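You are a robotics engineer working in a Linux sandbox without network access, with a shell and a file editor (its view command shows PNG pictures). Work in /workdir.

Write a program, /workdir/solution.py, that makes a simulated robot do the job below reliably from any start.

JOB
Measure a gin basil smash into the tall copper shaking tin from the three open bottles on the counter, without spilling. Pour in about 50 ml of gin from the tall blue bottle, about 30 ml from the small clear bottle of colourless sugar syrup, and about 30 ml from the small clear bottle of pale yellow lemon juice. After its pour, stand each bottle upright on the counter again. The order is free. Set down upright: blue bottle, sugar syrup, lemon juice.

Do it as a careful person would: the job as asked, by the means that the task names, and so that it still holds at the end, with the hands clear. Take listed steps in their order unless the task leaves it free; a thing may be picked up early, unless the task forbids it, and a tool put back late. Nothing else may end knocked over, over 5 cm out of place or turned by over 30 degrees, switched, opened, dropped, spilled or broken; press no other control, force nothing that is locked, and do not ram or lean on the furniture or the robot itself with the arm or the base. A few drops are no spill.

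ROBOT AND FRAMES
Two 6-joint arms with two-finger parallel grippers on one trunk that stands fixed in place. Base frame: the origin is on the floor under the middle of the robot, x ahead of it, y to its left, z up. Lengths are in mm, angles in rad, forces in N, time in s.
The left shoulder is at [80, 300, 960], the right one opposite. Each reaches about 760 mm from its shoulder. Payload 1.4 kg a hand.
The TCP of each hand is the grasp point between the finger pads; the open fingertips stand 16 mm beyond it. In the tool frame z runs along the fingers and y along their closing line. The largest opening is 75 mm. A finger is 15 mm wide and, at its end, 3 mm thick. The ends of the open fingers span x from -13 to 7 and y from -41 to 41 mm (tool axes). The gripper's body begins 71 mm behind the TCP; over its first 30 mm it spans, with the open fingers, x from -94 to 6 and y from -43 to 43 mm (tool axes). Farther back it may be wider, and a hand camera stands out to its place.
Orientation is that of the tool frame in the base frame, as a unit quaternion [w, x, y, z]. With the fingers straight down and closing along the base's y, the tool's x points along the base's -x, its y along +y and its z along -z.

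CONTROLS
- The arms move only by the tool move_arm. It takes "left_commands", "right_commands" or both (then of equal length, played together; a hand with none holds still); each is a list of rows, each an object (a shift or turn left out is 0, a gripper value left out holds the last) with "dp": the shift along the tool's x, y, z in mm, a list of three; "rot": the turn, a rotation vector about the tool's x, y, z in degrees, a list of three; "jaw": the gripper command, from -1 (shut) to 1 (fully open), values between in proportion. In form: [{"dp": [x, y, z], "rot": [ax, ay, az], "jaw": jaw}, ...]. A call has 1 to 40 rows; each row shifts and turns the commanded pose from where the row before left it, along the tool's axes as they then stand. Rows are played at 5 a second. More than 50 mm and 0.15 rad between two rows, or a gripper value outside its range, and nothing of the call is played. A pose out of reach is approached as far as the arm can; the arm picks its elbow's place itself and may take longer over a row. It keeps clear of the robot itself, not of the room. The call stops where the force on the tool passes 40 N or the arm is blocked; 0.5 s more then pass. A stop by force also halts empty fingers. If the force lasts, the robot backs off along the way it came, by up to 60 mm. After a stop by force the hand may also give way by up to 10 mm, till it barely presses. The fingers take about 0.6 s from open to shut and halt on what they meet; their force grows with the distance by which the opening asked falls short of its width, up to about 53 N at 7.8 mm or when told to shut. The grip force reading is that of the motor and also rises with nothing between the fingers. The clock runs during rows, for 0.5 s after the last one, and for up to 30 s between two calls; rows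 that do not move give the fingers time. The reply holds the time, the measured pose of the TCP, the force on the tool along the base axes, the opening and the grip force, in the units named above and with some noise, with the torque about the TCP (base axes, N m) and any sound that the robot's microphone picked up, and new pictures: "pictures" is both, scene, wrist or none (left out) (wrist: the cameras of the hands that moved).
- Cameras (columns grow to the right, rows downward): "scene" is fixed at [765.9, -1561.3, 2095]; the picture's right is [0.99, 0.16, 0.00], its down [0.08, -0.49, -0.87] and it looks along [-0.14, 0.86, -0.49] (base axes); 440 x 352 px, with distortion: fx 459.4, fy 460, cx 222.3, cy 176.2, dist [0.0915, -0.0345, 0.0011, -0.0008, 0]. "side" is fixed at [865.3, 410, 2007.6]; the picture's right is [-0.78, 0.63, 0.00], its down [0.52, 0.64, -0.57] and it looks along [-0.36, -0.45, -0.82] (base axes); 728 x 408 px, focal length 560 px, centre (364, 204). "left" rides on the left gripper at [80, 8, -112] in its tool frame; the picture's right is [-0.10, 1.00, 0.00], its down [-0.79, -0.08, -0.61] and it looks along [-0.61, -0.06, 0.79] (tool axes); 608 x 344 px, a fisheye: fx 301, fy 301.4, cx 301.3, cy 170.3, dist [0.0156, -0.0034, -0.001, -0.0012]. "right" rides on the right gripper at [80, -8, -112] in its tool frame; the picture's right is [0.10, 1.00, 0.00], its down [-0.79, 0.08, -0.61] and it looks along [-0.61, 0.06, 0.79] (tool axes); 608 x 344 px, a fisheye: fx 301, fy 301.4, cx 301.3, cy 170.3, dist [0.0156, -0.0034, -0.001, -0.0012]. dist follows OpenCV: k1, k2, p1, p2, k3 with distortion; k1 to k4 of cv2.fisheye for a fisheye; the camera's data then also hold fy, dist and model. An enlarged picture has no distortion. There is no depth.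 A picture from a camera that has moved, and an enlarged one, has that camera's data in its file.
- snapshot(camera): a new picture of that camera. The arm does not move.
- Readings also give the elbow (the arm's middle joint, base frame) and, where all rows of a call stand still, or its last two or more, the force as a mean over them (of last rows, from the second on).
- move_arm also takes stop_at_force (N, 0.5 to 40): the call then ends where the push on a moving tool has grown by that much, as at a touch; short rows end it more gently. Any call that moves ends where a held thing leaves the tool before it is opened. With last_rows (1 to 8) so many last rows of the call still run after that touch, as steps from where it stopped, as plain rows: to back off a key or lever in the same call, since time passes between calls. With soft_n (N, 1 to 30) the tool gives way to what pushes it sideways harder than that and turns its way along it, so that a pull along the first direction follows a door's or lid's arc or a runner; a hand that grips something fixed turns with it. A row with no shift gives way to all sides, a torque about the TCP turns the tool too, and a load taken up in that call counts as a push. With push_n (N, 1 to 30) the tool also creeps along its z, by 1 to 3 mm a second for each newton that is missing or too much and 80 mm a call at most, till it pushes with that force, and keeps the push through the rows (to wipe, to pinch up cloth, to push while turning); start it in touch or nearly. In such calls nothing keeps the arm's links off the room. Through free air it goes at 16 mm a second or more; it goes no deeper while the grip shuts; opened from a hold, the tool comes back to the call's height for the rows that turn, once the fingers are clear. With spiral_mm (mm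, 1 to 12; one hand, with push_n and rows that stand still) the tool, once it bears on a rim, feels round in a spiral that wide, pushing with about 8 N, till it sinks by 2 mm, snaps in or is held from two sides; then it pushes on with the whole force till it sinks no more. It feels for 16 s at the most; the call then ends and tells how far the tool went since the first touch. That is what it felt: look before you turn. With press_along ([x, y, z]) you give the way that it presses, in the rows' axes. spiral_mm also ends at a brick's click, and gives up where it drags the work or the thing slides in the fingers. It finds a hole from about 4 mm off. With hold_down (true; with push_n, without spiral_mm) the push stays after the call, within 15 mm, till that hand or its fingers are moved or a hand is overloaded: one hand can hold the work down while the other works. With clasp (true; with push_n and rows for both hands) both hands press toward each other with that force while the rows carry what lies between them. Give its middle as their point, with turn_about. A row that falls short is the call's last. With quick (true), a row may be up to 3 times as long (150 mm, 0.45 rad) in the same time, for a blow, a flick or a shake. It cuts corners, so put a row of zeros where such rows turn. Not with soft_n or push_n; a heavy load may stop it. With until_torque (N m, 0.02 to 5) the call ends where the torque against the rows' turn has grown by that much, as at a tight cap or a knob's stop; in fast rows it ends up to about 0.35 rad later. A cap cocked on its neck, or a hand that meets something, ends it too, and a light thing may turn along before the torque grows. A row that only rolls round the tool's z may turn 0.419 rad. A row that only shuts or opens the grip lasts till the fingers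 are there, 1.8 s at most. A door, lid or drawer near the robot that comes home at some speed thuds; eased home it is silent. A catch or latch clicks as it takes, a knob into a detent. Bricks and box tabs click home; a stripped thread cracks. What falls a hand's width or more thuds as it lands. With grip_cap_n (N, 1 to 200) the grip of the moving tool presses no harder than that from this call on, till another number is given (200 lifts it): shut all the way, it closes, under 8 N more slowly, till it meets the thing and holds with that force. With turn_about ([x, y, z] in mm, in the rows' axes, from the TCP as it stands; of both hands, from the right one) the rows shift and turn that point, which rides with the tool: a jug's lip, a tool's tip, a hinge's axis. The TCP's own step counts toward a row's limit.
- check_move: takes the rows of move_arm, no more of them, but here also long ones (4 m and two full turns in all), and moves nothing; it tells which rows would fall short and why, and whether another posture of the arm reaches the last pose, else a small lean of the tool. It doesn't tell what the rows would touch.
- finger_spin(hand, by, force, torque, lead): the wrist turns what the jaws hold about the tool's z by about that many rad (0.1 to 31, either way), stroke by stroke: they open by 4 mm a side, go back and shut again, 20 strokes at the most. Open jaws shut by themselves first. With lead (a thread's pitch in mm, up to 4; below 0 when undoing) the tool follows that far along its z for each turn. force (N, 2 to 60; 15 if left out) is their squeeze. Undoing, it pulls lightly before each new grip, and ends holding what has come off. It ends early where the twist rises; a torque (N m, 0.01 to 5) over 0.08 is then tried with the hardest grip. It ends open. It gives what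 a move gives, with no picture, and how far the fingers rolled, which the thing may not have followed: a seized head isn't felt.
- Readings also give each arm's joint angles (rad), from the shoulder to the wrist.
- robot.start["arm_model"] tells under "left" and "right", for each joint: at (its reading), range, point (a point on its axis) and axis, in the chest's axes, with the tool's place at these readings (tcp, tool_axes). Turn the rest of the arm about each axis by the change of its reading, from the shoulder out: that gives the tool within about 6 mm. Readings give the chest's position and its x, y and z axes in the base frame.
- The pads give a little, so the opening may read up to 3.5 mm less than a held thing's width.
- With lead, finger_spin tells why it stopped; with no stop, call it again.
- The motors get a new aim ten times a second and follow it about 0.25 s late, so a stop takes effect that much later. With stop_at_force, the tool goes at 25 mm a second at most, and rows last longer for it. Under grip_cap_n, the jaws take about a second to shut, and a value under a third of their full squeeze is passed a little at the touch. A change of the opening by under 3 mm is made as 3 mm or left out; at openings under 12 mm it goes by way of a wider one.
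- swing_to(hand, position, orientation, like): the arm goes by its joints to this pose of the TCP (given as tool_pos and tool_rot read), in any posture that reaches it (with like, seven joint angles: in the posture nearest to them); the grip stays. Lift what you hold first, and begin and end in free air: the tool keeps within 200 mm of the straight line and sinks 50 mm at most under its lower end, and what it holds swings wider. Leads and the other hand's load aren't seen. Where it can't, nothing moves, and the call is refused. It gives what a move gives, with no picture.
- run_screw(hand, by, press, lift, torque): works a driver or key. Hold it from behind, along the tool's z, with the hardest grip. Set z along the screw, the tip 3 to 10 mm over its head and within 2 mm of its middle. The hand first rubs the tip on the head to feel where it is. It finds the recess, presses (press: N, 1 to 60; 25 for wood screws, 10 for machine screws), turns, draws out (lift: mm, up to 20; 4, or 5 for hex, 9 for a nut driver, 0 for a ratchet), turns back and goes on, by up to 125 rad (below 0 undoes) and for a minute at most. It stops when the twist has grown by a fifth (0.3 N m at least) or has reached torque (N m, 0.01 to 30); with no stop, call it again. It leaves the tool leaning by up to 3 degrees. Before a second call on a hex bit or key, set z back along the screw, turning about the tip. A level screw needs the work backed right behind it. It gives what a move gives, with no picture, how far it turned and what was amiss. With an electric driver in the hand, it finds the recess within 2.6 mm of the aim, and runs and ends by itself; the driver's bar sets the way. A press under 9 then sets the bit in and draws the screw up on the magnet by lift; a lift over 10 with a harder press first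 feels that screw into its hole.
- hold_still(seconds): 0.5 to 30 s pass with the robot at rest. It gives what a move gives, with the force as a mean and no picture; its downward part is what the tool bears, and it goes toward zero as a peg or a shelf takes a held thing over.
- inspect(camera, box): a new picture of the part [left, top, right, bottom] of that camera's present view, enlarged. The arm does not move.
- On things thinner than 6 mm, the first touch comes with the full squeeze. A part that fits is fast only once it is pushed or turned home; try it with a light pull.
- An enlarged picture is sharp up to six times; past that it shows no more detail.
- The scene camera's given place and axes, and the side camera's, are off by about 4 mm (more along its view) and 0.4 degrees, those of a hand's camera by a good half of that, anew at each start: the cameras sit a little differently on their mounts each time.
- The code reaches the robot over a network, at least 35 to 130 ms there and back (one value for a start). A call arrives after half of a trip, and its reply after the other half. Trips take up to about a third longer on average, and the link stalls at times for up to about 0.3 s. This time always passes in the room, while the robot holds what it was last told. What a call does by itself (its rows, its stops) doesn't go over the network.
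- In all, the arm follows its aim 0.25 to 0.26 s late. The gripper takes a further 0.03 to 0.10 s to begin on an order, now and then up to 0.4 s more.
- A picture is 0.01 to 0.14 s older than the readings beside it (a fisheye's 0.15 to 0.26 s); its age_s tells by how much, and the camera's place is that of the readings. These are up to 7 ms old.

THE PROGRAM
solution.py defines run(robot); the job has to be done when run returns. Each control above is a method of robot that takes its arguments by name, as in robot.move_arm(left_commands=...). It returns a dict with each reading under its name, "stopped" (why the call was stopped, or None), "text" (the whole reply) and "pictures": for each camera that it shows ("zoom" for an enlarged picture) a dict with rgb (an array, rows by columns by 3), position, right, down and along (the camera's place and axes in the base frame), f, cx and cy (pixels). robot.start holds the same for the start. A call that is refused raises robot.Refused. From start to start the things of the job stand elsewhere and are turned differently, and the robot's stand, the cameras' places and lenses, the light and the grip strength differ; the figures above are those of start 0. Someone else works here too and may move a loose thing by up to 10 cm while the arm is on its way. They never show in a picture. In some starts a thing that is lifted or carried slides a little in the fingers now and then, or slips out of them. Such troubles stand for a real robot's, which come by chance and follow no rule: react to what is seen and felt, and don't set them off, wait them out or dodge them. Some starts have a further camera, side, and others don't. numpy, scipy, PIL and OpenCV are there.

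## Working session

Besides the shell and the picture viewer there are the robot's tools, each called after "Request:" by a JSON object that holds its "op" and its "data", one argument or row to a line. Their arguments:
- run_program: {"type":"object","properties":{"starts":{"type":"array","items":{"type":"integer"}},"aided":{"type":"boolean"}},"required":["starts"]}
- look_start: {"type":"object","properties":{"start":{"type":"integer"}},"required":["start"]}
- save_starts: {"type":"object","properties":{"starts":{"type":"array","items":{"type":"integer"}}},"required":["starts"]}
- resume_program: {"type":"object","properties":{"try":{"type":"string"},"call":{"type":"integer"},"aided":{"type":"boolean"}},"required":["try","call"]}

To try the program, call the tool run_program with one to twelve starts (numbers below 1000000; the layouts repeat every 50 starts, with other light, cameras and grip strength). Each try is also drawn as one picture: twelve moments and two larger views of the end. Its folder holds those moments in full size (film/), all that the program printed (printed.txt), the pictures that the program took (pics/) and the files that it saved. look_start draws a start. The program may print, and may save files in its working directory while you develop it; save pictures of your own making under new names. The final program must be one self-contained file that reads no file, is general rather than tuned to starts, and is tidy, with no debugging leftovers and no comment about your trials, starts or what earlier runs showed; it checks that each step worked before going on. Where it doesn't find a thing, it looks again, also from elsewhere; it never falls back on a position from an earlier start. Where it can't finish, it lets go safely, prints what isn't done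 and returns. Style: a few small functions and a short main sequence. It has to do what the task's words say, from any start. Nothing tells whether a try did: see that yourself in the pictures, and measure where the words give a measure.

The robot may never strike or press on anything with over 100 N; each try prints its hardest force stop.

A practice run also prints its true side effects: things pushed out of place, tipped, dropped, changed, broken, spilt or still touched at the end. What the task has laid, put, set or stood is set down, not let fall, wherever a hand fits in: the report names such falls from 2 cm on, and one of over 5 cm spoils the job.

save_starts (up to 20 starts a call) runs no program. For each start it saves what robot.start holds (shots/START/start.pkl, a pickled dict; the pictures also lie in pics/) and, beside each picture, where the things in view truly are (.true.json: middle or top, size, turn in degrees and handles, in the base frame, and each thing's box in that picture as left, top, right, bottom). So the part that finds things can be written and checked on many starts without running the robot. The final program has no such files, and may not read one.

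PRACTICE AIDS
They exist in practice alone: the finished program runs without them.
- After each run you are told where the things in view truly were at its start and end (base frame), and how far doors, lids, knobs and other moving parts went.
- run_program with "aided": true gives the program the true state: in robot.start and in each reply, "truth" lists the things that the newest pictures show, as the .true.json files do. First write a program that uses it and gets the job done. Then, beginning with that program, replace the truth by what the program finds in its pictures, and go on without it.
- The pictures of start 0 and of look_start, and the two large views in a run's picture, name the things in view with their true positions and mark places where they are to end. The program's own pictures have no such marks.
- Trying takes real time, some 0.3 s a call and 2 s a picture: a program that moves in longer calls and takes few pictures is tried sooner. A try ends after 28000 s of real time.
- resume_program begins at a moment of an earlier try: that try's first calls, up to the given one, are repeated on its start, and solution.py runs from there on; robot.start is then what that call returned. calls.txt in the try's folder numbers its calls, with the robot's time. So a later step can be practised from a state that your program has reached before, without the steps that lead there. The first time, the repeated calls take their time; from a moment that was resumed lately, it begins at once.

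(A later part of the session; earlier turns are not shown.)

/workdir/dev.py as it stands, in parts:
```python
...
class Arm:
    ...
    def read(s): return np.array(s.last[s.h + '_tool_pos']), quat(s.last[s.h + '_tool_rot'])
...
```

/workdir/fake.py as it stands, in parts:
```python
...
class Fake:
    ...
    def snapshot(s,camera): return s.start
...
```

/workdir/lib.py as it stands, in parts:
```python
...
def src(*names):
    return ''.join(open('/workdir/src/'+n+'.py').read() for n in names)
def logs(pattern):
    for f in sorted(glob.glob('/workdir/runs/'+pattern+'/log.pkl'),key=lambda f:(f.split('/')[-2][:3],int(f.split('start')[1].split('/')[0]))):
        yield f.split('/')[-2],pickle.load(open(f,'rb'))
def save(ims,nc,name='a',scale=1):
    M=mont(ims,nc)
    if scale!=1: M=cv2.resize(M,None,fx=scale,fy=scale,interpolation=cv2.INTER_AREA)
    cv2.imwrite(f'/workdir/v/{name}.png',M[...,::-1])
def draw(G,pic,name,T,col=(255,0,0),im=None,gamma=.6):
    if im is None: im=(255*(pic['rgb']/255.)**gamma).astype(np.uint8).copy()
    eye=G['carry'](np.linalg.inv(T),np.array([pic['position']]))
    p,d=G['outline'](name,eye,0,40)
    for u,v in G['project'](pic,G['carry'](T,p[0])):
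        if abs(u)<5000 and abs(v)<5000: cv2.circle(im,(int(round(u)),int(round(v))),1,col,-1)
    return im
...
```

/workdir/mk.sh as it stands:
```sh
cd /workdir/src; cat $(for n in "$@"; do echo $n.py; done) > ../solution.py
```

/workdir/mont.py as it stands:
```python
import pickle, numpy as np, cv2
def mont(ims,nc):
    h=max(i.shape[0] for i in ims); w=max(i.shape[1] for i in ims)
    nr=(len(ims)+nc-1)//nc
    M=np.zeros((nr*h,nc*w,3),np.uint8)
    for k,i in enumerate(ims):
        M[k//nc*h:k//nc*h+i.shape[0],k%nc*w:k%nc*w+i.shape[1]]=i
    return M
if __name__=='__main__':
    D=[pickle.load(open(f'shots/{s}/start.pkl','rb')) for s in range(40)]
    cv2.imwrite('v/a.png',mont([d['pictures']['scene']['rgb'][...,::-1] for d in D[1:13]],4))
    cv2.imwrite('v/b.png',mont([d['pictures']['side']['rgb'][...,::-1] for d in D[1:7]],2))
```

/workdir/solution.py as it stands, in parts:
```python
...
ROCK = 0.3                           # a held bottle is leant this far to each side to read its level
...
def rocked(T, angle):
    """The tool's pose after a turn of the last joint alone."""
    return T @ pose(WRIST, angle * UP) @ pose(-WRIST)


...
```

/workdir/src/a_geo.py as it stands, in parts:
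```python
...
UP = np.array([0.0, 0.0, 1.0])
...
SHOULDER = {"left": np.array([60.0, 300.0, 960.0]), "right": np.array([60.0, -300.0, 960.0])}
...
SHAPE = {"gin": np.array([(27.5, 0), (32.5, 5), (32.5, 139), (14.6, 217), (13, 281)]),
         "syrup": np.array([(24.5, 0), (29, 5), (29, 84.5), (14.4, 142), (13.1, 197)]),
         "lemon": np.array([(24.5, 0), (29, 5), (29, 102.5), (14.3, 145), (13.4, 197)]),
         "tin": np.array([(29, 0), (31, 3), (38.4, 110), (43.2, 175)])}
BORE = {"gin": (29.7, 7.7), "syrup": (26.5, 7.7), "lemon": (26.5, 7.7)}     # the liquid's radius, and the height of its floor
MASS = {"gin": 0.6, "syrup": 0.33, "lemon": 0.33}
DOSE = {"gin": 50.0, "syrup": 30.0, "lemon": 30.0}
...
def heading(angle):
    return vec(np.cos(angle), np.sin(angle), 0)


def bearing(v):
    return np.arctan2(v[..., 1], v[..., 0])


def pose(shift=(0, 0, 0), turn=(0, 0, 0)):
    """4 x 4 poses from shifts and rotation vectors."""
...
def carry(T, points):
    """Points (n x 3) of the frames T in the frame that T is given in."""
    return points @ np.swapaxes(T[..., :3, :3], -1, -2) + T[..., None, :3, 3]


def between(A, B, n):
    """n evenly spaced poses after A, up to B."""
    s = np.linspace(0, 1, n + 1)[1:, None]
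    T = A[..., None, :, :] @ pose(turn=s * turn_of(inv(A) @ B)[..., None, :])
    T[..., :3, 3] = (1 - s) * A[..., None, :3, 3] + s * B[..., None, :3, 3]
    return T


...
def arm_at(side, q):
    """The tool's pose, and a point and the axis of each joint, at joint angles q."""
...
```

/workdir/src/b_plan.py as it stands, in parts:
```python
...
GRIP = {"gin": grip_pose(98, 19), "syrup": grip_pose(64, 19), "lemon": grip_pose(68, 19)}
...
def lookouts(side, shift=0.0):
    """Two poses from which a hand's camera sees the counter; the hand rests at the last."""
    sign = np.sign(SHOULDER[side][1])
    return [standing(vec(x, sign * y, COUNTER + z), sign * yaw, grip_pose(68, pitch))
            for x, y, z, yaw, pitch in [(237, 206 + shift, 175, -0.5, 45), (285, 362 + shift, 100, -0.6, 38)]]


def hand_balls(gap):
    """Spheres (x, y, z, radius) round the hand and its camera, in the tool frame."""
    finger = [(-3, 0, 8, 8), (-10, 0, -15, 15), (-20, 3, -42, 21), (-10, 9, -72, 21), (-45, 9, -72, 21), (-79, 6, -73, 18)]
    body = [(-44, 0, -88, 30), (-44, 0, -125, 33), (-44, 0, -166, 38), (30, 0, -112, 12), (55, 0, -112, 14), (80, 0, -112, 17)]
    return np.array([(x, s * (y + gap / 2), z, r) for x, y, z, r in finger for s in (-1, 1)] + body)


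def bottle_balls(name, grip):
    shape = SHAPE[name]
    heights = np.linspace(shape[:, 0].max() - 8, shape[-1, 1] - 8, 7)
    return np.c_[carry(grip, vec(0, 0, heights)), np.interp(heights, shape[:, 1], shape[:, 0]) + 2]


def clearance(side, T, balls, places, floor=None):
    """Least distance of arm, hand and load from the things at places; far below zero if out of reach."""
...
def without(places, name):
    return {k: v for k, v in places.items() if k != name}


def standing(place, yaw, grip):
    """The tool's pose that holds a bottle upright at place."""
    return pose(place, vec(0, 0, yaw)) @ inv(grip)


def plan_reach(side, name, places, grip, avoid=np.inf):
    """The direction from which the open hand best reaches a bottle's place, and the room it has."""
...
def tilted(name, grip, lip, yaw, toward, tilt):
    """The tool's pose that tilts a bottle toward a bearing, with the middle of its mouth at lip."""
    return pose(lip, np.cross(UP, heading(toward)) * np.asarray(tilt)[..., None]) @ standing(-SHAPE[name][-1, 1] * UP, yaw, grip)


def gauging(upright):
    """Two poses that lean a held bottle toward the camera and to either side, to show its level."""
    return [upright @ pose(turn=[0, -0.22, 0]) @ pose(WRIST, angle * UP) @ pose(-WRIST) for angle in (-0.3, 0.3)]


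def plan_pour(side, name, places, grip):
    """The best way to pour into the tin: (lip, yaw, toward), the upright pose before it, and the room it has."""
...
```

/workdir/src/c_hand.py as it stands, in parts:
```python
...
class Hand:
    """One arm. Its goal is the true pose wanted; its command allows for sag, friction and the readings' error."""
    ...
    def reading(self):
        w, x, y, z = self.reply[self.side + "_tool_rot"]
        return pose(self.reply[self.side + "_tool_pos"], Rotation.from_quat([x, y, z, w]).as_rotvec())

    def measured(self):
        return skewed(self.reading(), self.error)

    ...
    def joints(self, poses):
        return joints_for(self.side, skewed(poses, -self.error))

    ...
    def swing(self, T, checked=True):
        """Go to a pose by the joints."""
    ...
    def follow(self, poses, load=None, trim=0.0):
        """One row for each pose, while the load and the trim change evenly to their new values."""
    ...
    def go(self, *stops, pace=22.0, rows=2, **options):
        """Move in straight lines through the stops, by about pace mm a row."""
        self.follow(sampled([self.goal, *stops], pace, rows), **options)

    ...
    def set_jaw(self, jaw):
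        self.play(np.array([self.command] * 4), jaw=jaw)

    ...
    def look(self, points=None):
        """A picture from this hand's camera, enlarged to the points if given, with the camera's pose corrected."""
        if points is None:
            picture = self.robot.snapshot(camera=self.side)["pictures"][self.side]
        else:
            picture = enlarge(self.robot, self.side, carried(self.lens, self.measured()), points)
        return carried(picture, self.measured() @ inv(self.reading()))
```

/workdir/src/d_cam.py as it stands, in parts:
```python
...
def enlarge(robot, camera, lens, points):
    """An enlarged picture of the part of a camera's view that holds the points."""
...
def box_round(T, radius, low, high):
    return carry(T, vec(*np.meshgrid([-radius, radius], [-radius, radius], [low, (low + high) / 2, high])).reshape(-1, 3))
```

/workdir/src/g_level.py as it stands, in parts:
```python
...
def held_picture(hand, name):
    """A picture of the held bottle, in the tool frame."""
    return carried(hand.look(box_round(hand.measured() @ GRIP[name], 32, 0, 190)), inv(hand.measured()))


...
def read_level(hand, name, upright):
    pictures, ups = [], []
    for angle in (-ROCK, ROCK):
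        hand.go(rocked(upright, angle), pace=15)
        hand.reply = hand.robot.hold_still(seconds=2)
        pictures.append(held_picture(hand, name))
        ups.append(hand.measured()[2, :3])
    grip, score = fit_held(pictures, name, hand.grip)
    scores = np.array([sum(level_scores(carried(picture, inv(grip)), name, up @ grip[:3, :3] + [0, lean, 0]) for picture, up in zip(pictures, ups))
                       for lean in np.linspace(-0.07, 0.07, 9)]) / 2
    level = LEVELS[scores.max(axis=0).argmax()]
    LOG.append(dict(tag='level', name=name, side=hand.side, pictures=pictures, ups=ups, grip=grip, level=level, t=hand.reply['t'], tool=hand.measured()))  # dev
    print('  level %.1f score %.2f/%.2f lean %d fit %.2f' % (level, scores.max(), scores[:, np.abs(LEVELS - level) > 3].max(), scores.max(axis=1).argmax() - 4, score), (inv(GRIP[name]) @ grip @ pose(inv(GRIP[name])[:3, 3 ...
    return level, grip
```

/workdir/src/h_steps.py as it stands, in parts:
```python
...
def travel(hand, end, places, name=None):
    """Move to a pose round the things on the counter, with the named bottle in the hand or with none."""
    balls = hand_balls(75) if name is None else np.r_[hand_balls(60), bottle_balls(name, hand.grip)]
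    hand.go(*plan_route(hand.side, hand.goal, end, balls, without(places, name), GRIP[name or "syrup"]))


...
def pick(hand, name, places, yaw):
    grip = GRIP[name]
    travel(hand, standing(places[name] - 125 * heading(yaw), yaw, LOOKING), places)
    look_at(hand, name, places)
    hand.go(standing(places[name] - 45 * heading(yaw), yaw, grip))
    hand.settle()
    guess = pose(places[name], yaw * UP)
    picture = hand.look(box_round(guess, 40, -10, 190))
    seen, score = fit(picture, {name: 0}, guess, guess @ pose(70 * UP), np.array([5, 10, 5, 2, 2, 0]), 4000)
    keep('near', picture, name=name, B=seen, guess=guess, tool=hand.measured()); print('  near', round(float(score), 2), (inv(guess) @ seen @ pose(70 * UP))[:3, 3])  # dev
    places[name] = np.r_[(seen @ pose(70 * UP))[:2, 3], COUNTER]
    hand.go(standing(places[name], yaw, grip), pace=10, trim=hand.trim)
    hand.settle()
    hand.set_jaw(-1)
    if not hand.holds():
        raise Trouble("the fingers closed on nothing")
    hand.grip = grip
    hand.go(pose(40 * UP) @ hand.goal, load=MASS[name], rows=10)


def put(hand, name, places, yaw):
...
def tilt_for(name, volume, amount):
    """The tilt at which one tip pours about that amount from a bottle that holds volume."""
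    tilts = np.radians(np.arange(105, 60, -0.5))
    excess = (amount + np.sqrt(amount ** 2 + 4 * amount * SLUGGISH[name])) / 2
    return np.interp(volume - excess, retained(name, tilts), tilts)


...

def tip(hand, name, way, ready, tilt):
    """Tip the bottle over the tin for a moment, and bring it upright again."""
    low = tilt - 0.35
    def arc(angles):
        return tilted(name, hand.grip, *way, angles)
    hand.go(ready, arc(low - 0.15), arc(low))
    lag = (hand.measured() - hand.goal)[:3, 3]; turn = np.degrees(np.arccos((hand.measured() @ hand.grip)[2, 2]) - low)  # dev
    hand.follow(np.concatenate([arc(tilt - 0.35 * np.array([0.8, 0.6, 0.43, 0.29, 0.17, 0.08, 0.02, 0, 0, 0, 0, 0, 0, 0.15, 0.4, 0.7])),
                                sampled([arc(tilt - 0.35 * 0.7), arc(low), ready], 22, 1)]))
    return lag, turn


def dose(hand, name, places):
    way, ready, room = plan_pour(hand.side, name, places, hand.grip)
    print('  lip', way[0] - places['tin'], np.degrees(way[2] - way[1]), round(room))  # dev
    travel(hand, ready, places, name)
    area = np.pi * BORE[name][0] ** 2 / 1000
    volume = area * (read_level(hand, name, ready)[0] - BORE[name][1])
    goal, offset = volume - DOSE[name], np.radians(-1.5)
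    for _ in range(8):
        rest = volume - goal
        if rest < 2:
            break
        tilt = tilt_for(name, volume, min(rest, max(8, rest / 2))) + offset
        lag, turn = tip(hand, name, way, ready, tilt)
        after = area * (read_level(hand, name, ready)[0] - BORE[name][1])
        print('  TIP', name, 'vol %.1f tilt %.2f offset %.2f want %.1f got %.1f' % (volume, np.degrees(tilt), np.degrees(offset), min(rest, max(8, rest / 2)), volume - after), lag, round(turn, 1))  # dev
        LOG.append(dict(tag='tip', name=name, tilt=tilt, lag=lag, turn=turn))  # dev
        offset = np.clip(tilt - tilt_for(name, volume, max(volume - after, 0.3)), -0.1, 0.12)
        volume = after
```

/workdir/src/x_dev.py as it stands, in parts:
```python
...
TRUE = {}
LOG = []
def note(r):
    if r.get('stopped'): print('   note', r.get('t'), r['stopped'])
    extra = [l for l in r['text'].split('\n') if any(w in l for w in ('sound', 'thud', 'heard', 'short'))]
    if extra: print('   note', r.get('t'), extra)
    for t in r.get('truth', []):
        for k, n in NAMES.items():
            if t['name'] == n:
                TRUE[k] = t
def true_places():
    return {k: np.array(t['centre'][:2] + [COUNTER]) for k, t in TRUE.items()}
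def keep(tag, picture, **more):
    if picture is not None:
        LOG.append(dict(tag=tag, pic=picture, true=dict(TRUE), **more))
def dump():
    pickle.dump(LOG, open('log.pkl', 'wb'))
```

```bash
cd /workdir; python3 - <<'E'
s=open('src/g_level.py').read()
s=s.replace('''    for angle in (-ROCK, ROCK):
        hand.go(rocked(upright, angle), pace=15)
''','''    for T in gauging(upright):
        hand.swing(T)
''')
open('src/g_level.py','w').write(s)
s=open('src/h_steps.py').read()
a=s.index("def tip("); b=s.index("def dose(")
s=s[:a]+'''def tip(hand, name, way, ready, tilt):
    """Tip the bottle over the tin for a moment, and bring it upright again."""
    arc = tilted(name, hand.grip, *way, tilt - 0.35 * np.array([1, 0.75, 0.54, 0.36, 0.22, 0.11, 0.04, 0, 0, 0, 0, 0, 0, 0.15, 0.45, 0.8]))
    below = pose(-30 * UP) @ ready
    hand.swing(ready)
    hand.follow(np.concatenate([between(ready, arc[0], 11), arc[1:], between(arc[-1], below, 12), between(below, ready, 2)]))


'''+s[b:]
s=s.replace('''    hand.go(pose(40 * UP) @ hand.goal, load=MASS[name], rows=10)''','''    hand.go(pose(50 * UP) @ hand.goal, load=MASS[name], rows=8)''')
open('src/h_steps.py','w').write(s)
E
cat > src/x_probe.py <<'E'
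def probe(hand, name, way, ready, P, others):
    arc = tilted(name, hand.grip, *way, np.radians([55, 60, 64, 67, 69, 70]))
    hand.swing(ready)
    hand.follow(np.concatenate([between(ready, arc[0], 11), arc[1:5]])); hand.swing(arc[5])
    note(hand.robot.snapshot(camera='scene')); t = TRUE[name]
    B = arc[-1] @ hand.grip; c = carry(B, np.array([[0, 0, SHAPE[name][-1, 1] / 2]]))[0]; M = hand.measured() @ hand.grip
    d = np.array(t['centre']) - c; tin = np.array(TRUE['tin']['centre'])
    print('  PROBE', name, hand.side, 'way %.0f' % np.degrees(way[2] - way[1]), 'tilt true', t['tilt'], 'measured %.1f' % np.degrees(np.arccos(M[2, 2])), 'centre err (along, across, z)', np.array([d @ heading(way[2]), d @ heading(way[2] + np.pi / 2), d[2]]))
    pts = np.r_[box_round(B, 45, -10, SHAPE[name][-1, 1] + 10), box_round(pose(P['tin']), 50, 0, 180)]
    pics = {c: enlarge(hand.robot, c, hand.robot.start['pictures'][c], pts) for c in ('scene', 'side') if c in hand.robot.start['pictures']}
    pics['other'] = others.look(); pics['own'] = held_picture(hand, name)
    LOG.append(dict(tag='probe', name=name, side=hand.side, pics=pics, B=B, M=M, way=way, true=dict(TRUE), error=hand.error.copy(), read=hand.reading(), command=hand.command))
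    below = pose(-30 * UP) @ ready
    hand.follow(np.concatenate([between(arc[-1], below, 12), between(below, ready, 2)]))
    return np.radians(70 - t['tilt'])


def run(robot):
    note(robot.start)
    hands = {s: Hand(robot, s) for s in SHOULDER}
    P = true_places()
    try:
        for s, h in hands.items():
            for T in lookouts(s): h.swing(T)
        for name in DOSE:
            grip = GRIP[name]
            note(robot.snapshot(camera='scene')); P2 = true_places()
            if any(np.abs(P2[k] - P[k]).max() > 25 for k in P): print('moved', {k: P2[k] - P[k] for k in P})
            P = P2
            plans = {s: min(plan_reach(s, name, P, grip)[1], plan_pour(s, name, P, grip)[2]) for s in hands}
            s = max(plans, key=plans.get); h = hands[s]
            if plans[s] < 8: continue
            yaw = plan_reach(s, name, P, grip)[0]
            pick(h, name, P, yaw)
            way, ready, room = plan_pour(s, name, P, grip)
            travel(h, pose(-30 * UP) @ ready, P, name)
            level, g = read_level(h, name, ready)
            volume = np.pi * BORE[name][0] ** 2 / 1000 * (level - BORE[name][1])
            offset = probe(h, name, way, ready, P, hands['left' if s == 'right' else 'right'])
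            for more in (0, 1.5, 3, 4.5):
                tilt = tilt_for(name, volume, 0.001) + offset + np.radians(more)
                tip(h, name, way, ready, tilt); LOG.append(dict(tag='tip', name=name, tilt=tilt, true=tilt - offset))
                read_level(h, name, ready)
            put(h, name, P, yaw)
            travel(h, lookouts(s)[-1], P)
    except Trouble as e:
        print('TROUBLE', e)
    finally:
        dump()
E
sed -i "s/; print('  near'.*  # dev/  # dev/" src/h_steps.py; grep -n "near" src/h_steps.py; sh mk.sh a_geo b_plan c_hand d_cam e_fit f_find g_level h_steps x_dev x_probe
```

```text
31:    keep('near', picture, name=name, B=seen, guess=guess, tool=hand.measured())  # dev
```

Request:
{"op": "run_program", "data": {
  "starts": [1,4,8],
  "aided": true
}}

```text
start 1: the program ran to its end; ended at 189 s after 100 calls; force stops 0; side effects: syrup is still touched; picture: runs/032_start1/film.png
truly, at the start (base frame, mm): gin bottle middle [465.0, -115.0, 1080.0], turned 143.0 degrees; copper tin middle [594.0, -28.0, 1028.0], turned -2.0 degrees; mixing counter top [690.0, -500.0, 940.0], turned -90.0 degrees; sugar syrup bottle middle [526.0, -280.0, 1038.0], turned 173.0 degrees; lemon juice bottle middle [575.0, 296.0, 1038.0], turned 105.0 degrees; lemon juicer middle [690.0, 380.0, 973.0], turned -90.0 degrees; double rocks glass middle [650.0, -410.0, 1014.0], turned -90.0 degrees; spring strainer middle [450.0, -852.0, 950.0], turned -90.0 degrees
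truly, at the end (base frame, mm): gin bottle middle [460.0, -114.0, 1080.0], turned 140.0 degrees; copper tin middle [594.0, -28.0, 1028.0], turned -2.0 degrees; mixing counter top [690.0, -500.0, 940.0], turned -90.0 degrees; sugar syrup bottle middle [347.0, -26.0, 1225.0], turned 159.0 degrees; lemon juice bottle middle [575.0, 296.0, 1038.0], turned 105.0 degrees; lemon juicer middle [690.0, 380.0, 973.0], turned -90.0 degrees
  look gin right 0.4 [10.6  3.3  0. ] [ 0.7 -2.2] 5.7
  level 75.8 score 1.50/0.68 lean 1 fit 0.21 [0.1 2.  0.8] [ 0.2 -1.5 -0. ]
  PROBE gin right way -60 tilt true 67 measured 68.6 centre err (along, across, z) [-10.3  -6.    6.1]
  level 72.2 score 1.68/0.71 lean 0 fit 0.21 [0.8 1.8 3. ] [ 0.2  0.9 -0. ]
  level 65.2 score 1.44/0.75 lean 1 fit 0.21 [0.6 2.1 8.6] [ 0.2  0.9 -0. ]
  level 69.8 score 1.44/0.77 lean 0 fit 0.21 [-0.2  2.1 -4.6] [ 0.1 -0.1 -0. ]
  level 51.8 score 1.66/0.75 lean 0 fit 0.22 [0.4 1.8 2.3] [ 0.3 -0.1  0. ]
  look gin right 0.45 [3.4 2.9 0. ] [ 0.1 -4. ] 4.1
  look syrup right 0.49 [20.1  4.8  0. ] [-0.2 -1.7] 1.6
  level 51.8 score 1.01/0.75 lean 4 fit 0.15 [-5.6  0.9 -4.9] [-1.2  0.8  0. ]
  PROBE syrup right way -60 tilt true 73 measured 68.9 centre err (along, across, z) [-19.3 -25.5  14.7]
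TROUBLE a pose is out of reach

start 4: the program ran to its end; ended at 305 s after 138 calls; force stops 0; side effects: syrup tipped; spilled 50 ml or g; something was spilt; picture: runs/032_start4/film.png
truly, at the start (base frame, mm): gin bottle middle [447.0, -38.0, 1080.0], turned -165.0 degrees; copper tin middle [592.0, 89.0, 1028.0], turned -60.0 degrees; sugar syrup bottle middle [679.0, -82.0, 1038.0], turned 139.0 degrees; lemon juice bottle middle [680.0, 205.0, 1038.0], turned -100.0 degrees; spring strainer middle [500.0, -802.0, 950.0], turned -90.0 degrees
truly, at the end (base frame, mm): gin bottle middle [449.0, -31.0, 1080.0], turned -157.0 degrees; copper tin middle [592.0, 89.0, 1028.0], turned -60.0 degrees; sugar syrup bottle middle [752.0, -43.0, 967.0], turned 122.0 degrees; lemon juice bottle middle [680.0, 205.0, 1038.0], turned -100.0 degrees; sugar syrup bottle cap middle [780.0, -120.0, 958.0], turned -90.0 degrees; double rocks glass middle [700.0, -360.0, 1014.0], turned -90.0 degrees; gin bottle cap middle [840.0, -50.0, 958.0], turned -90.0 degrees; mixing glass middle [840.0, 75.0, 1014.0], turned -90.0 degrees; basil sprig middle [929.0, -198.0, 961.0], turned -129.0 degrees; basil dish middle [935.0, -175.0, 959.0], turned -90.0 degrees; basil sprig middle [936.0, -178.0, 950.0], turned -70.0 degrees; basil sprig middle [946.0, -150.0, 963.0], turned 48.0 degrees; shaker tin middle [725.0, -525.0, 1050.0], turned -90.0 degrees; lemon juice bottle cap middle [800.0, 250.0, 955.0], turned -90.0 degrees
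  look gin left 0.42 [14.3  9.3  0. ] [ 2.  -4.3] 14.4
  level 70.8 score 1.55/0.74 lean 1 fit 0.16 [7.6 2.4 0.2] [ 0.4  2.7 -0. ]
  PROBE gin left way -60 tilt true 65 measured 68.7 centre err (along, across, z) [-3.7 -7.9  3.1]
  level 69.6 score 1.21/0.76 lean 1 fit 0.15 [7.4 2.1 1.4] [-0.1  0.2  0. ]
  level 67.2 score 1.28/0.73 lean 0 fit 0.16 [7.4 2.3 2.7] [-0.   0.4  0. ]
  level 61.0 score 1.30/0.74 lean 0 fit 0.16 [8.  1.9 2.5] [ 0.1  1.3 -0. ]
  level 50.8 score 1.24/0.75 lean 1 fit 0.17 [7.5 2.3 1.6] [-0.2  0.2  0. ]
  look gin left 0.44 [2.2 9.4 0. ] [ 2.  -4.5] 15.6
  look syrup right 0.55 [2.7 4.  0. ] [-0.6  1.4] -3.7
  level 64.6 score 1.47/0.71 lean 2 fit 0.26 [  5.3   1.6 -13.2] [-1.2  1.6  0. ]
  PROBE syrup right way -90 tilt true 68 measured 68.6 centre err (along, across, z) [-11.7  -5.8 -16.3]
  level 57.0 score 1.38/0.75 lean 1 fit 0.27 [  6.3   1.9 -16.2] [-1.6 -0.1 -0. ]
  level 59.2 score 1.09/0.93 lean -2 fit 0.21 [  5.6  -0.4 -18.6] [-0.2 -0.5 -0. ]
  level 41.2 score 1.16/1.04 lean 1 fit 0.22 [  6.3   2.9 -20. ] [-0.7 -1.3  0. ]
  level 34.8 score 1.36/0.81 lean 1 fit 0.24 [  6.1   1.1 -14. ] [-0.4  8.   0. ]
TROUBLE the bottle is not standing where it was

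start 8: the program ran to its end; ended at 291 s after 138 calls; force stops 0; side effects: none; picture: runs/032_start8/film.png
truly, at the start (base frame, mm): gin bottle middle [481.0, -104.0, 1080.0], turned 103.0 degrees; copper tin middle [694.0, 23.0, 1028.0], turned -127.0 degrees; mixing counter top [740.0, -500.0, 940.0], turned -90.0 degrees; sugar syrup bottle middle [672.0, -153.0, 1038.0], turned 5.0 degrees; lemon juice bottle middle [572.0, 129.0, 1038.0], turned -31.0 degrees; lemon juicer middle [740.0, 380.0, 973.0], turned -90.0 degrees
truly, at the end (base frame, mm): gin bottle middle [489.0, -109.0, 1080.0], turned 113.0 degrees; copper tin middle [694.0, 23.0, 1028.0], turned -127.0 degrees; mixing counter top [740.0, -500.0, 940.0], turned -90.0 degrees; sugar syrup bottle middle [672.0, -153.0, 1038.0], turned 5.0 degrees; lemon juice bottle middle [577.0, 130.0, 1038.0], turned -42.0 degrees; double rocks glass middle [700.0, -410.0, 1014.0], turned -90.0 degrees
  look gin left 0.43 [-2.3 -4.7  0. ] [1.  4.4] -11.1
  level 84.6 score 1.17/0.76 lean 1 fit 0.22 [-0.2  1.8  7.3] [-0.3  0.4 -0. ]
  PROBE gin left way 90 tilt true 71 measured 69.6 centre err (along, across, z) [13.6 -3.7 -2.9]
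  level 91.0 score 1.13/0.75 lean 1 fit 0.22 [-2.4  1.5 -6. ] [-0.4 -1.3  0. ]
  level 85.6 score 1.59/0.76 lean 1 fit 0.22 [-2.2  1.7 -6.5] [-0.2 -1.9  0. ]
  level 75.0 score 1.63/0.70 lean -1 fit 0.20 [  2.5  -0.3 -13.1] [ 0.1 -0.7  0. ]
  level 65.0 score 1.37/0.74 lean 0 fit 0.19 [  1.4  -0.5 -22.2] [ 0.3  1.5 -0. ]
  look gin left 0.47 [10.4 -2.7  0. ] [0.8 4.9] -10.3
  look lemon left 0.58 [-1.7 -1.1  0. ] [1.  2.8] -12.3
  level 58.2 score 1.22/0.77 lean -3 fit 0.24 [ 1.4 -0.2 -1.1] [1.2 5.1 0. ]
  PROBE lemon left way -90 tilt true 71 measured 69.6 centre err (along, across, z) [ -1.7   9.8 -10.3]
  level 59.0 score 0.96/0.73 lean -4 fit 0.24 [ 3.5 -0.8 -1.1] [ 0.1  4.3 -0. ]
  level 59.4 score 0.77/0.71 lean -4 fit 0.23 [ 3.2 -0.8 -1.2] [-0.   4.2 -0. ]
  level 55.2 score 0.82/0.69 lean -4 fit 0.24 [ 1.4 -0.7 -4.6] [ 0.2  2.2 -0. ]
  level 48.4 score 0.94/0.66 lean -3 fit 0.21 [ 2.3 -0.8 -9.1] [-0.   0.3 -0. ]
  look lemon left 0.54 [ 6.7 -0.   0. ] [1.5 3.5] -9.5
```

```bash
cd /workdir; cat > tt.py <<'E'
from lib import *
exec(src('a_geo','b_plan','c_hand','d_cam','e_fit','f_find','g_level'))
G=globals(); ims=[]
for n,L in logs('032_start*'):
    for name in('syrup','lemon'):
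        E=[e for e in L if e['tag']=='level' and e['name']==name]
        for i in (0,2,4):
          if i<len(E):
            e=E[i]
            im=draw(G,e['pictures'][i//2%2],name,e['grip'])[::-1,::-1].copy()
            cv2.putText(im,'%s %d: %.1f'%(n[4:],i,e['level']),(10,30),0,1,(255,255,0),2); ims.append(im)
save(ims,4,scale=.75)
E
python3 tt.py
```

```text
(no output)
```

View /workdir/v/a.png

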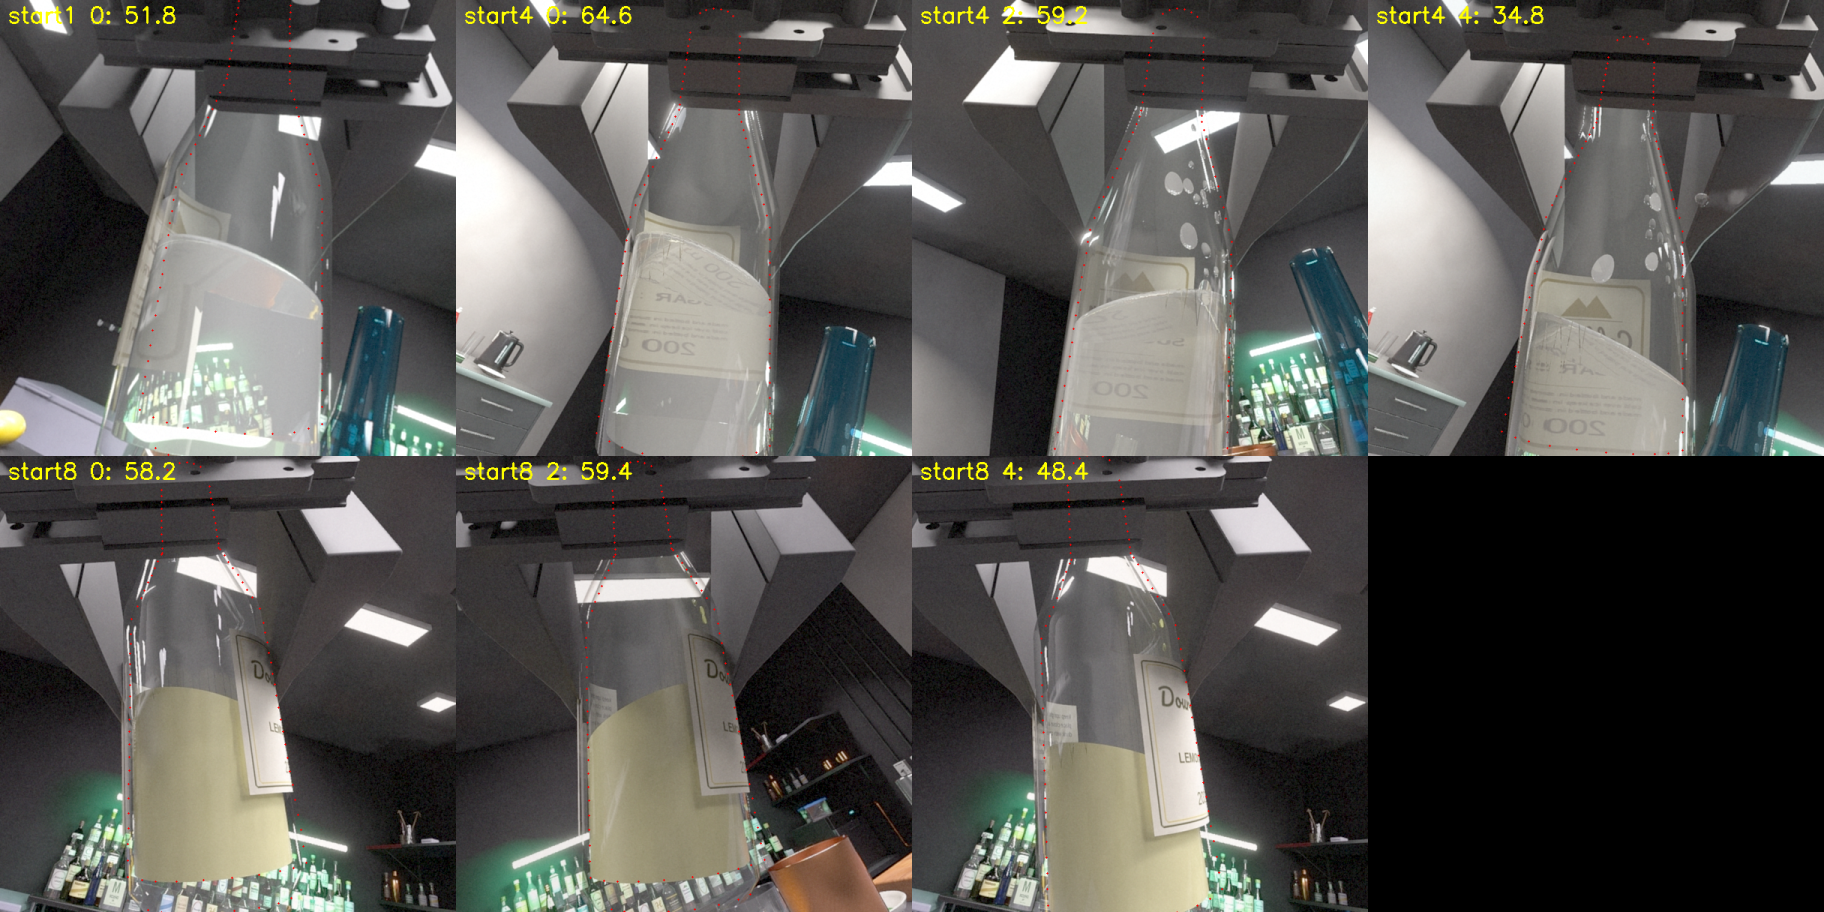

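```bash
cd /workdir; cat > tt.py <<'E'
from lib import *
exec(src('a_geo','b_plan','c_hand','d_cam','e_fit','f_find','g_level'))
G=globals(); ims=[]
for n,L in logs('032_start[48]'):
    name='gin' if n[-1]=='8' else 'syrup'
    E=[e for e in L if e['tag'] in('level','hover') and e['name']==name]
    for i,e in enumerate(E):
        im=(255*(e['pictures'][0]['rgb']/255.)**.6).astype(np.uint8)[::-1,::-1][60:,110:480].copy()
        for y in range(0,540,40): im[y,::4]=(255,255,0)
        cv2.putText(im,'%s %d'%(n[4:],i),(10,30),0,1,(255,255,0),2); ims.append(im)
save(ims,6,scale=.85)
E
python3 tt.py; tail -12 runs/032_start4/calls.txt | tr '\n' ';'; ls runs/032_start4/film
```

```text
127 277.1 s hold_still;128 277.2 s inspect;129 278.2 s swing_to;130 280.8 s hold_still;131 280.9 s inspect;132 293.7 s move_arm;133 297.3 s move_arm;134 297.4 s inspect;135 300.5 s move_arm;136 302.1 s move_arm;137 304.5 s move_arm;138 304.6 s inspect;00_0s.png
01_14s.png
02_37s.png
03_46s.png
04_80s.png
05_108s.png
06_137s.png
07_159s.png
08_193s.png
09_211s.png
10_252s.png
11_305s.png
```

View /workdir/v/a.png

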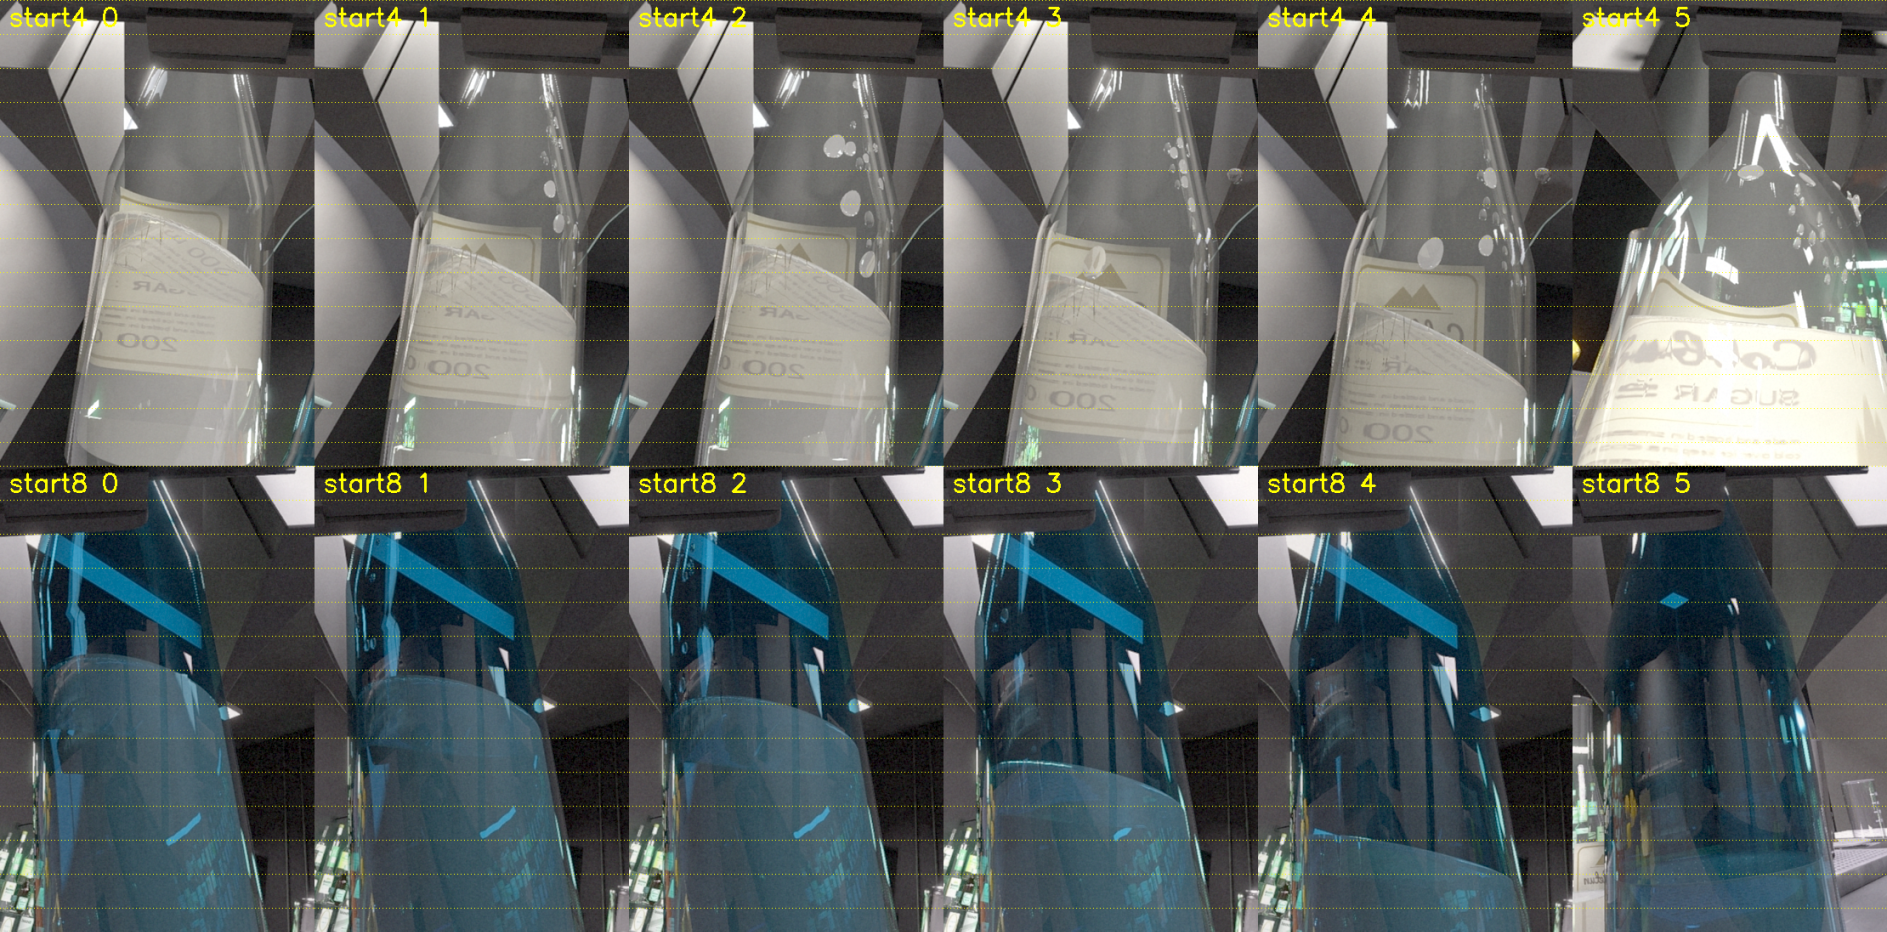

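```bash
cd /workdir; cat > src/x_cal.py <<'E'
def run(robot):
    note(robot.start)
    hands = {s: Hand(robot, s) for s in SHOULDER}
    P = true_places(); rng = np.random.default_rng(2)
    try:
        for s, h in hands.items():
            h.set_jaw(-1)
            for k, T in enumerate(lookouts(s)):
                h.swing(T); keep('survey', robot.snapshot(camera=s)['pictures'][s], side=s, k=k, read=h.reading())
            h.set_jaw(1)
        name = 'gin'; grip = GRIP[name]
        plans = {s: min(plan_reach(s, name, P, grip)[1], plan_pour(s, name, P, grip)[2]) for s in hands}
        s = max(plans, key=plans.get); h = hands[s]
        yaw = plan_reach(s, name, P, grip)[0]
        pick(h, name, P, yaw)
        def rec():
            note(robot.snapshot(camera='scene'))
            LOG.append(dict(tag='cal', side=s, read=h.reading(), command=h.command, true=TRUE[name], q=h.reply[s + '_joint angles']))
        rec()
        h.go(pose(150 * UP) @ h.goal)
        balls = np.r_[hand_balls(60), bottle_balls(name, grip)]
        n = 0
        while n < 14:
            b = bearing(P['tin'] - SHOULDER[s]) + rng.uniform(-.4, .4); y = b + rng.uniform(-.6, .6)
            T = standing(SHOULDER[s] + rng.uniform(400, 640) * heading(b) + rng.uniform(130, 220) * UP, y, grip)
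            T = pose(T[:3, 3], np.radians(rng.choice([-65, 0, 65])) * heading(y)) @ pose(-T[:3, 3]) @ T
            q = np.linspace(h.joints(h.goal), h.joints(T), 8)
            if np.isnan(q).any() or clearance(s, arm_at(s, q)[0][2:], balls, without(P, name)).min() < 15: continue
            h.swing(T); h.reply = robot.hold_still(seconds=0.5); rec(); n += 1
    except Trouble as e:
        print('TROUBLE', e)
    finally:
        dump()
E
sh mk.sh a_geo b_plan c_hand d_cam e_fit f_find g_level h_steps x_dev x_cal
```

```text
(no output)
```

Request:
{"op": "run_program", "data": {
  "starts": [1,3,13,17,20,28],
  "aided": true
}}

```text
start 1: the program ran to its end; ended at 64 s after 64 calls; force stops 0; side effects: gin f8 is still touched; picture: runs/033_start1/film.png
truly, at the start (base frame, mm): gin bottle middle [465.0, -115.0, 1080.0], turned 143.0 degrees; copper tin middle [594.0, -28.0, 1028.0], turned -2.0 degrees; mixing counter top [690.0, -500.0, 940.0], turned -90.0 degrees; sugar syrup bottle middle [526.0, -280.0, 1038.0], turned 173.0 degrees; lemon juice bottle middle [575.0, 296.0, 1038.0], turned 105.0 degrees; lemon juicer middle [690.0, 380.0, 973.0], turned -90.0 degrees; double rocks glass middle [650.0, -410.0, 1014.0], turned -90.0 degrees; spring strainer middle [450.0, -852.0, 950.0], turned -90.0 degrees
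truly, at the end (base frame, mm): gin bottle middle [427.0, -161.0, 1230.0], turned 135.0 degrees; copper tin middle [594.0, -28.0, 1028.0], turned -2.0 degrees; mixing counter top [690.0, -500.0, 940.0], turned -90.0 degrees; sugar syrup bottle middle [526.0, -280.0, 1038.0], turned 173.0 degrees; lemon juice bottle middle [575.0, 296.0, 1038.0], turned 105.0 degrees; sugar syrup bottle cap middle [730.0, -170.0, 958.0], turned -90.0 degrees; double rocks glass middle [650.0, -410.0, 1014.0], turned -90.0 degrees; lemon juicer middle [690.0, 380.0, 973.0], turned -90.0 degrees; gin bottle cap middle [790.0, -100.0, 958.0], turned -90.0 degrees
  look gin right 0.39 [7.9 0.4 0. ] [ 0.8 -1.5] 7.6
TROUBLE it found no way there; nothing moved

start 3: the program ran to its end; ended at 36 s after 25 calls; force stops 0; side effects: gin f8 is still touched; picture: runs/033_start3/film.png
truly, at the start (base frame, mm): gin bottle middle [416.0, -59.0, 1080.0], turned 152.0 degrees; copper tin middle [579.0, 87.0, 1028.0], turned 3.0 degrees; sugar syrup bottle middle [590.0, -219.0, 1038.0], turned -103.0 degrees; lemon juice bottle middle [526.0, 282.0, 1038.0], turned -22.0 degrees; lemon juicer middle [690.0, 380.0, 973.0], turned -90.0 degrees; double rocks glass middle [650.0, -410.0, 1014.0], turned -90.0 degrees; spring strainer middle [450.0, -852.0, 950.0], turned -90.0 degrees
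truly, at the end (base frame, mm): gin bottle middle [412.0, -55.0, 1084.0], turned 153.0 degrees; copper tin middle [579.0, 87.0, 1028.0], turned 3.0 degrees; mixing counter top [690.0, -500.0, 940.0], turned -90.0 degrees; sugar syrup bottle middle [590.0, -219.0, 1038.0], turned -103.0 degrees; lemon juice bottle middle [526.0, 282.0, 1038.0], turned -22.0 degrees; sugar syrup bottle cap middle [730.0, -170.0, 958.0], turned -90.0 degrees; double rocks glass middle [650.0, -410.0, 1014.0], turned -90.0 degrees; gin bottle cap middle [790.0, -100.0, 958.0], turned -90.0 degrees; mixing glass middle [790.0, 25.0, 1014.0], turned -90.0 degrees; drip grate top [668.0, -485.0, 962.0], turned -90.0 degrees; lemon juice bottle cap middle [750.0, 200.0, 955.0], turned -90.0 degrees; shaker tin middle [675.0, -575.0, 1050.0], turned -90.0 degrees
  look gin left 0.41 [-0.8 -8.4  0. ] [-2.1  5.3] -14.2
   note 33.9 stopped in row 8 (left hand): the arm was blocked; the commanded pose is now the measured one
TROUBLE stopped in row 8 (left hand): the arm was blocked; the commanded pose is now the measured one

start 13: the program ran to its end; ended at 36 s after 22 calls; force stops 0; side effects: gin f8 is still touched; picture: runs/033_start13/film.png
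truly, at the start (base frame, mm): gin bottle middle [424.0, -193.0, 1080.0], turned -109.0 degrees; copper tin middle [453.0, -8.0, 1028.0], turned -170.0 degrees; mixing counter top [690.0, -550.0, 940.0], turned -90.0 degrees; sugar syrup bottle middle [612.0, -198.0, 1038.0], turned -38.0 degrees; lemon juice bottle middle [539.0, 165.0, 1038.0], turned -160.0 degrees; double rocks glass middle [650.0, -460.0, 1014.0], turned -90.0 degrees; drip grate top [668.0, -535.0, 962.0], turned -90.0 degrees
truly, at the end (base frame, mm): gin bottle middle [425.0, -193.0, 1125.0], turned -109.0 degrees; copper tin middle [453.0, -8.0, 1028.0], turned -170.0 degrees; mixing counter top [690.0, -550.0, 940.0], turned -90.0 degrees; sugar syrup bottle middle [612.0, -198.0, 1038.0], turned -38.0 degrees; lemon juice bottle middle [539.0, 165.0, 1038.0], turned -160.0 degrees; sugar syrup bottle cap middle [730.0, -220.0, 958.0], turned -90.0 degrees; double rocks glass middle [650.0, -460.0, 1014.0], turned -90.0 degrees; gin bottle cap middle [790.0, -150.0, 958.0], turned -90.0 degrees; mixing glass middle [790.0, -25.0, 1014.0], turned -90.0 degrees; drip grate top [668.0, -535.0, 962.0], turned -90.0 degrees
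  look gin left 0.38 [15.8  9.1 -0. ] [-1.4 -5.9] 16.6
TROUBLE a pose is out of reach

start 17: the program ran to its end; ended at 55 s after 53 calls; force stops 0; side effects: gin f8 is still touched; picture: runs/033_start17/film.png
truly, at the start (base frame, mm): gin bottle middle [434.0, -60.0, 1080.0], turned 169.0 degrees; copper tin middle [571.0, -119.0, 1028.0], turned 112.0 degrees; sugar syrup bottle middle [732.0, -194.0, 1038.0], turned 0.0 degrees; lemon juice bottle middle [732.0, 109.0, 1038.0], turned -24.0 degrees; lemon juicer middle [740.0, 280.0, 973.0], turned -90.0 degrees
truly, at the end (base frame, mm): gin bottle middle [532.0, -12.0, 1268.0], turned 177.0 degrees; copper tin middle [571.0, -119.0, 1028.0], turned 112.0 degrees; sugar syrup bottle middle [732.0, -194.0, 1038.0], turned 0.0 degrees; lemon juice bottle middle [732.0, 109.0, 1038.0], turned -24.0 degrees; mixing glass middle [840.0, -75.0, 1014.0], turned -90.0 degrees; lemon juice bottle cap middle [800.0, 100.0, 955.0], turned -90.0 degrees; sugar syrup bottle cap middle [780.0, -270.0, 958.0], turned -90.0 degrees; gin bottle cap middle [840.0, -200.0, 958.0], turned -90.0 degrees; lemon juicer middle [740.0, 280.0, 973.0], turned -90.0 degrees
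  look gin right 0.51 [-4.7  6.4  0. ] [2.5 1.5] -2.8
TROUBLE it found no way there; nothing moved

start 20: the program ran to its end; ended at 37 s after 27 calls; force stops 0; side effects: gin f8 is still touched; picture: runs/033_start20/film.png
truly, at the start (base frame, mm): gin bottle middle [475.0, -93.0, 1080.0], turned -37.0 degrees; copper tin middle [608.0, -116.0, 1028.0], turned -61.0 degrees; mixing counter top [740.0, -500.0, 940.0], turned -90.0 degrees; sugar syrup bottle middle [547.0, -259.0, 1038.0], turned 124.0 degrees; lemon juice bottle middle [690.0, 173.0, 1038.0], turned 40.0 degrees; lemon juicer middle [740.0, 380.0, 973.0], turned -90.0 degrees
truly, at the end (base frame, mm): gin bottle middle [467.0, -85.0, 1081.0], turned -35.0 degrees; copper tin middle [608.0, -116.0, 1028.0], turned -61.0 degrees; mixing counter top [740.0, -500.0, 940.0], turned -90.0 degrees; sugar syrup bottle middle [547.0, -259.0, 1038.0], turned 124.0 degrees; lemon juice bottle middle [690.0, 173.0, 1038.0], turned 40.0 degrees; sugar syrup bottle cap middle [780.0, -170.0, 958.0], turned -90.0 degrees; mixing glass middle [840.0, 25.0, 1014.0], turned -90.0 degrees; gin bottle cap middle [840.0, -100.0, 958.0], turned -90.0 degrees; double rocks glass middle [700.0, -410.0, 1014.0], turned -90.0 degrees; lemon juice bottle cap middle [800.0, 200.0, 955.0], turned -90.0 degrees
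  look gin right 0.38 [14.4 19.9  0. ] [-0.3  0.1] -5.4
   note 34.5 stopped in row 8 (right hand): the held thing left the tool; the commanded pose is now the measured one
TROUBLE stopped in row 8 (right hand): the held thing left the tool; the commanded pose is now the measured one

start 28: the program ran to its end; ended at 66 s after 66 calls; force stops 0; side effects: gin f8 tipped; gin f8 is still touched; picture: runs/033_start28/film.png
truly, at the start (base frame, mm): gin bottle middle [460.0, -48.0, 1080.0], turned -140.0 degrees; copper tin middle [634.0, 25.0, 1028.0], turned 19.0 degrees; mixing counter top [740.0, -500.0, 940.0], turned -90.0 degrees; sugar syrup bottle middle [502.0, -225.0, 1038.0], turned -162.0 degrees; lemon juice bottle middle [577.0, 196.0, 1038.0], turned -79.0 degrees; lemon juicer middle [740.0, 380.0, 973.0], turned -90.0 degrees
truly, at the end (base frame, mm): gin bottle middle [444.0, 172.0, 1218.0], turned -113.0 degrees; copper tin middle [634.0, 25.0, 1028.0], turned 19.0 degrees; mixing counter top [740.0, -500.0, 940.0], turned -90.0 degrees; sugar syrup bottle middle [502.0, -225.0, 1038.0], turned -162.0 degrees; lemon juice bottle middle [577.0, 196.0, 1038.0], turned -79.0 degrees; lemon juice bottle cap middle [800.0, 200.0, 955.0], turned -90.0 degrees; double rocks glass middle [700.0, -410.0, 1014.0], turned -90.0 degrees
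  look gin left 0.39 [-7.2 -3.9  0. ] [4.1 0.6] -11.6
```

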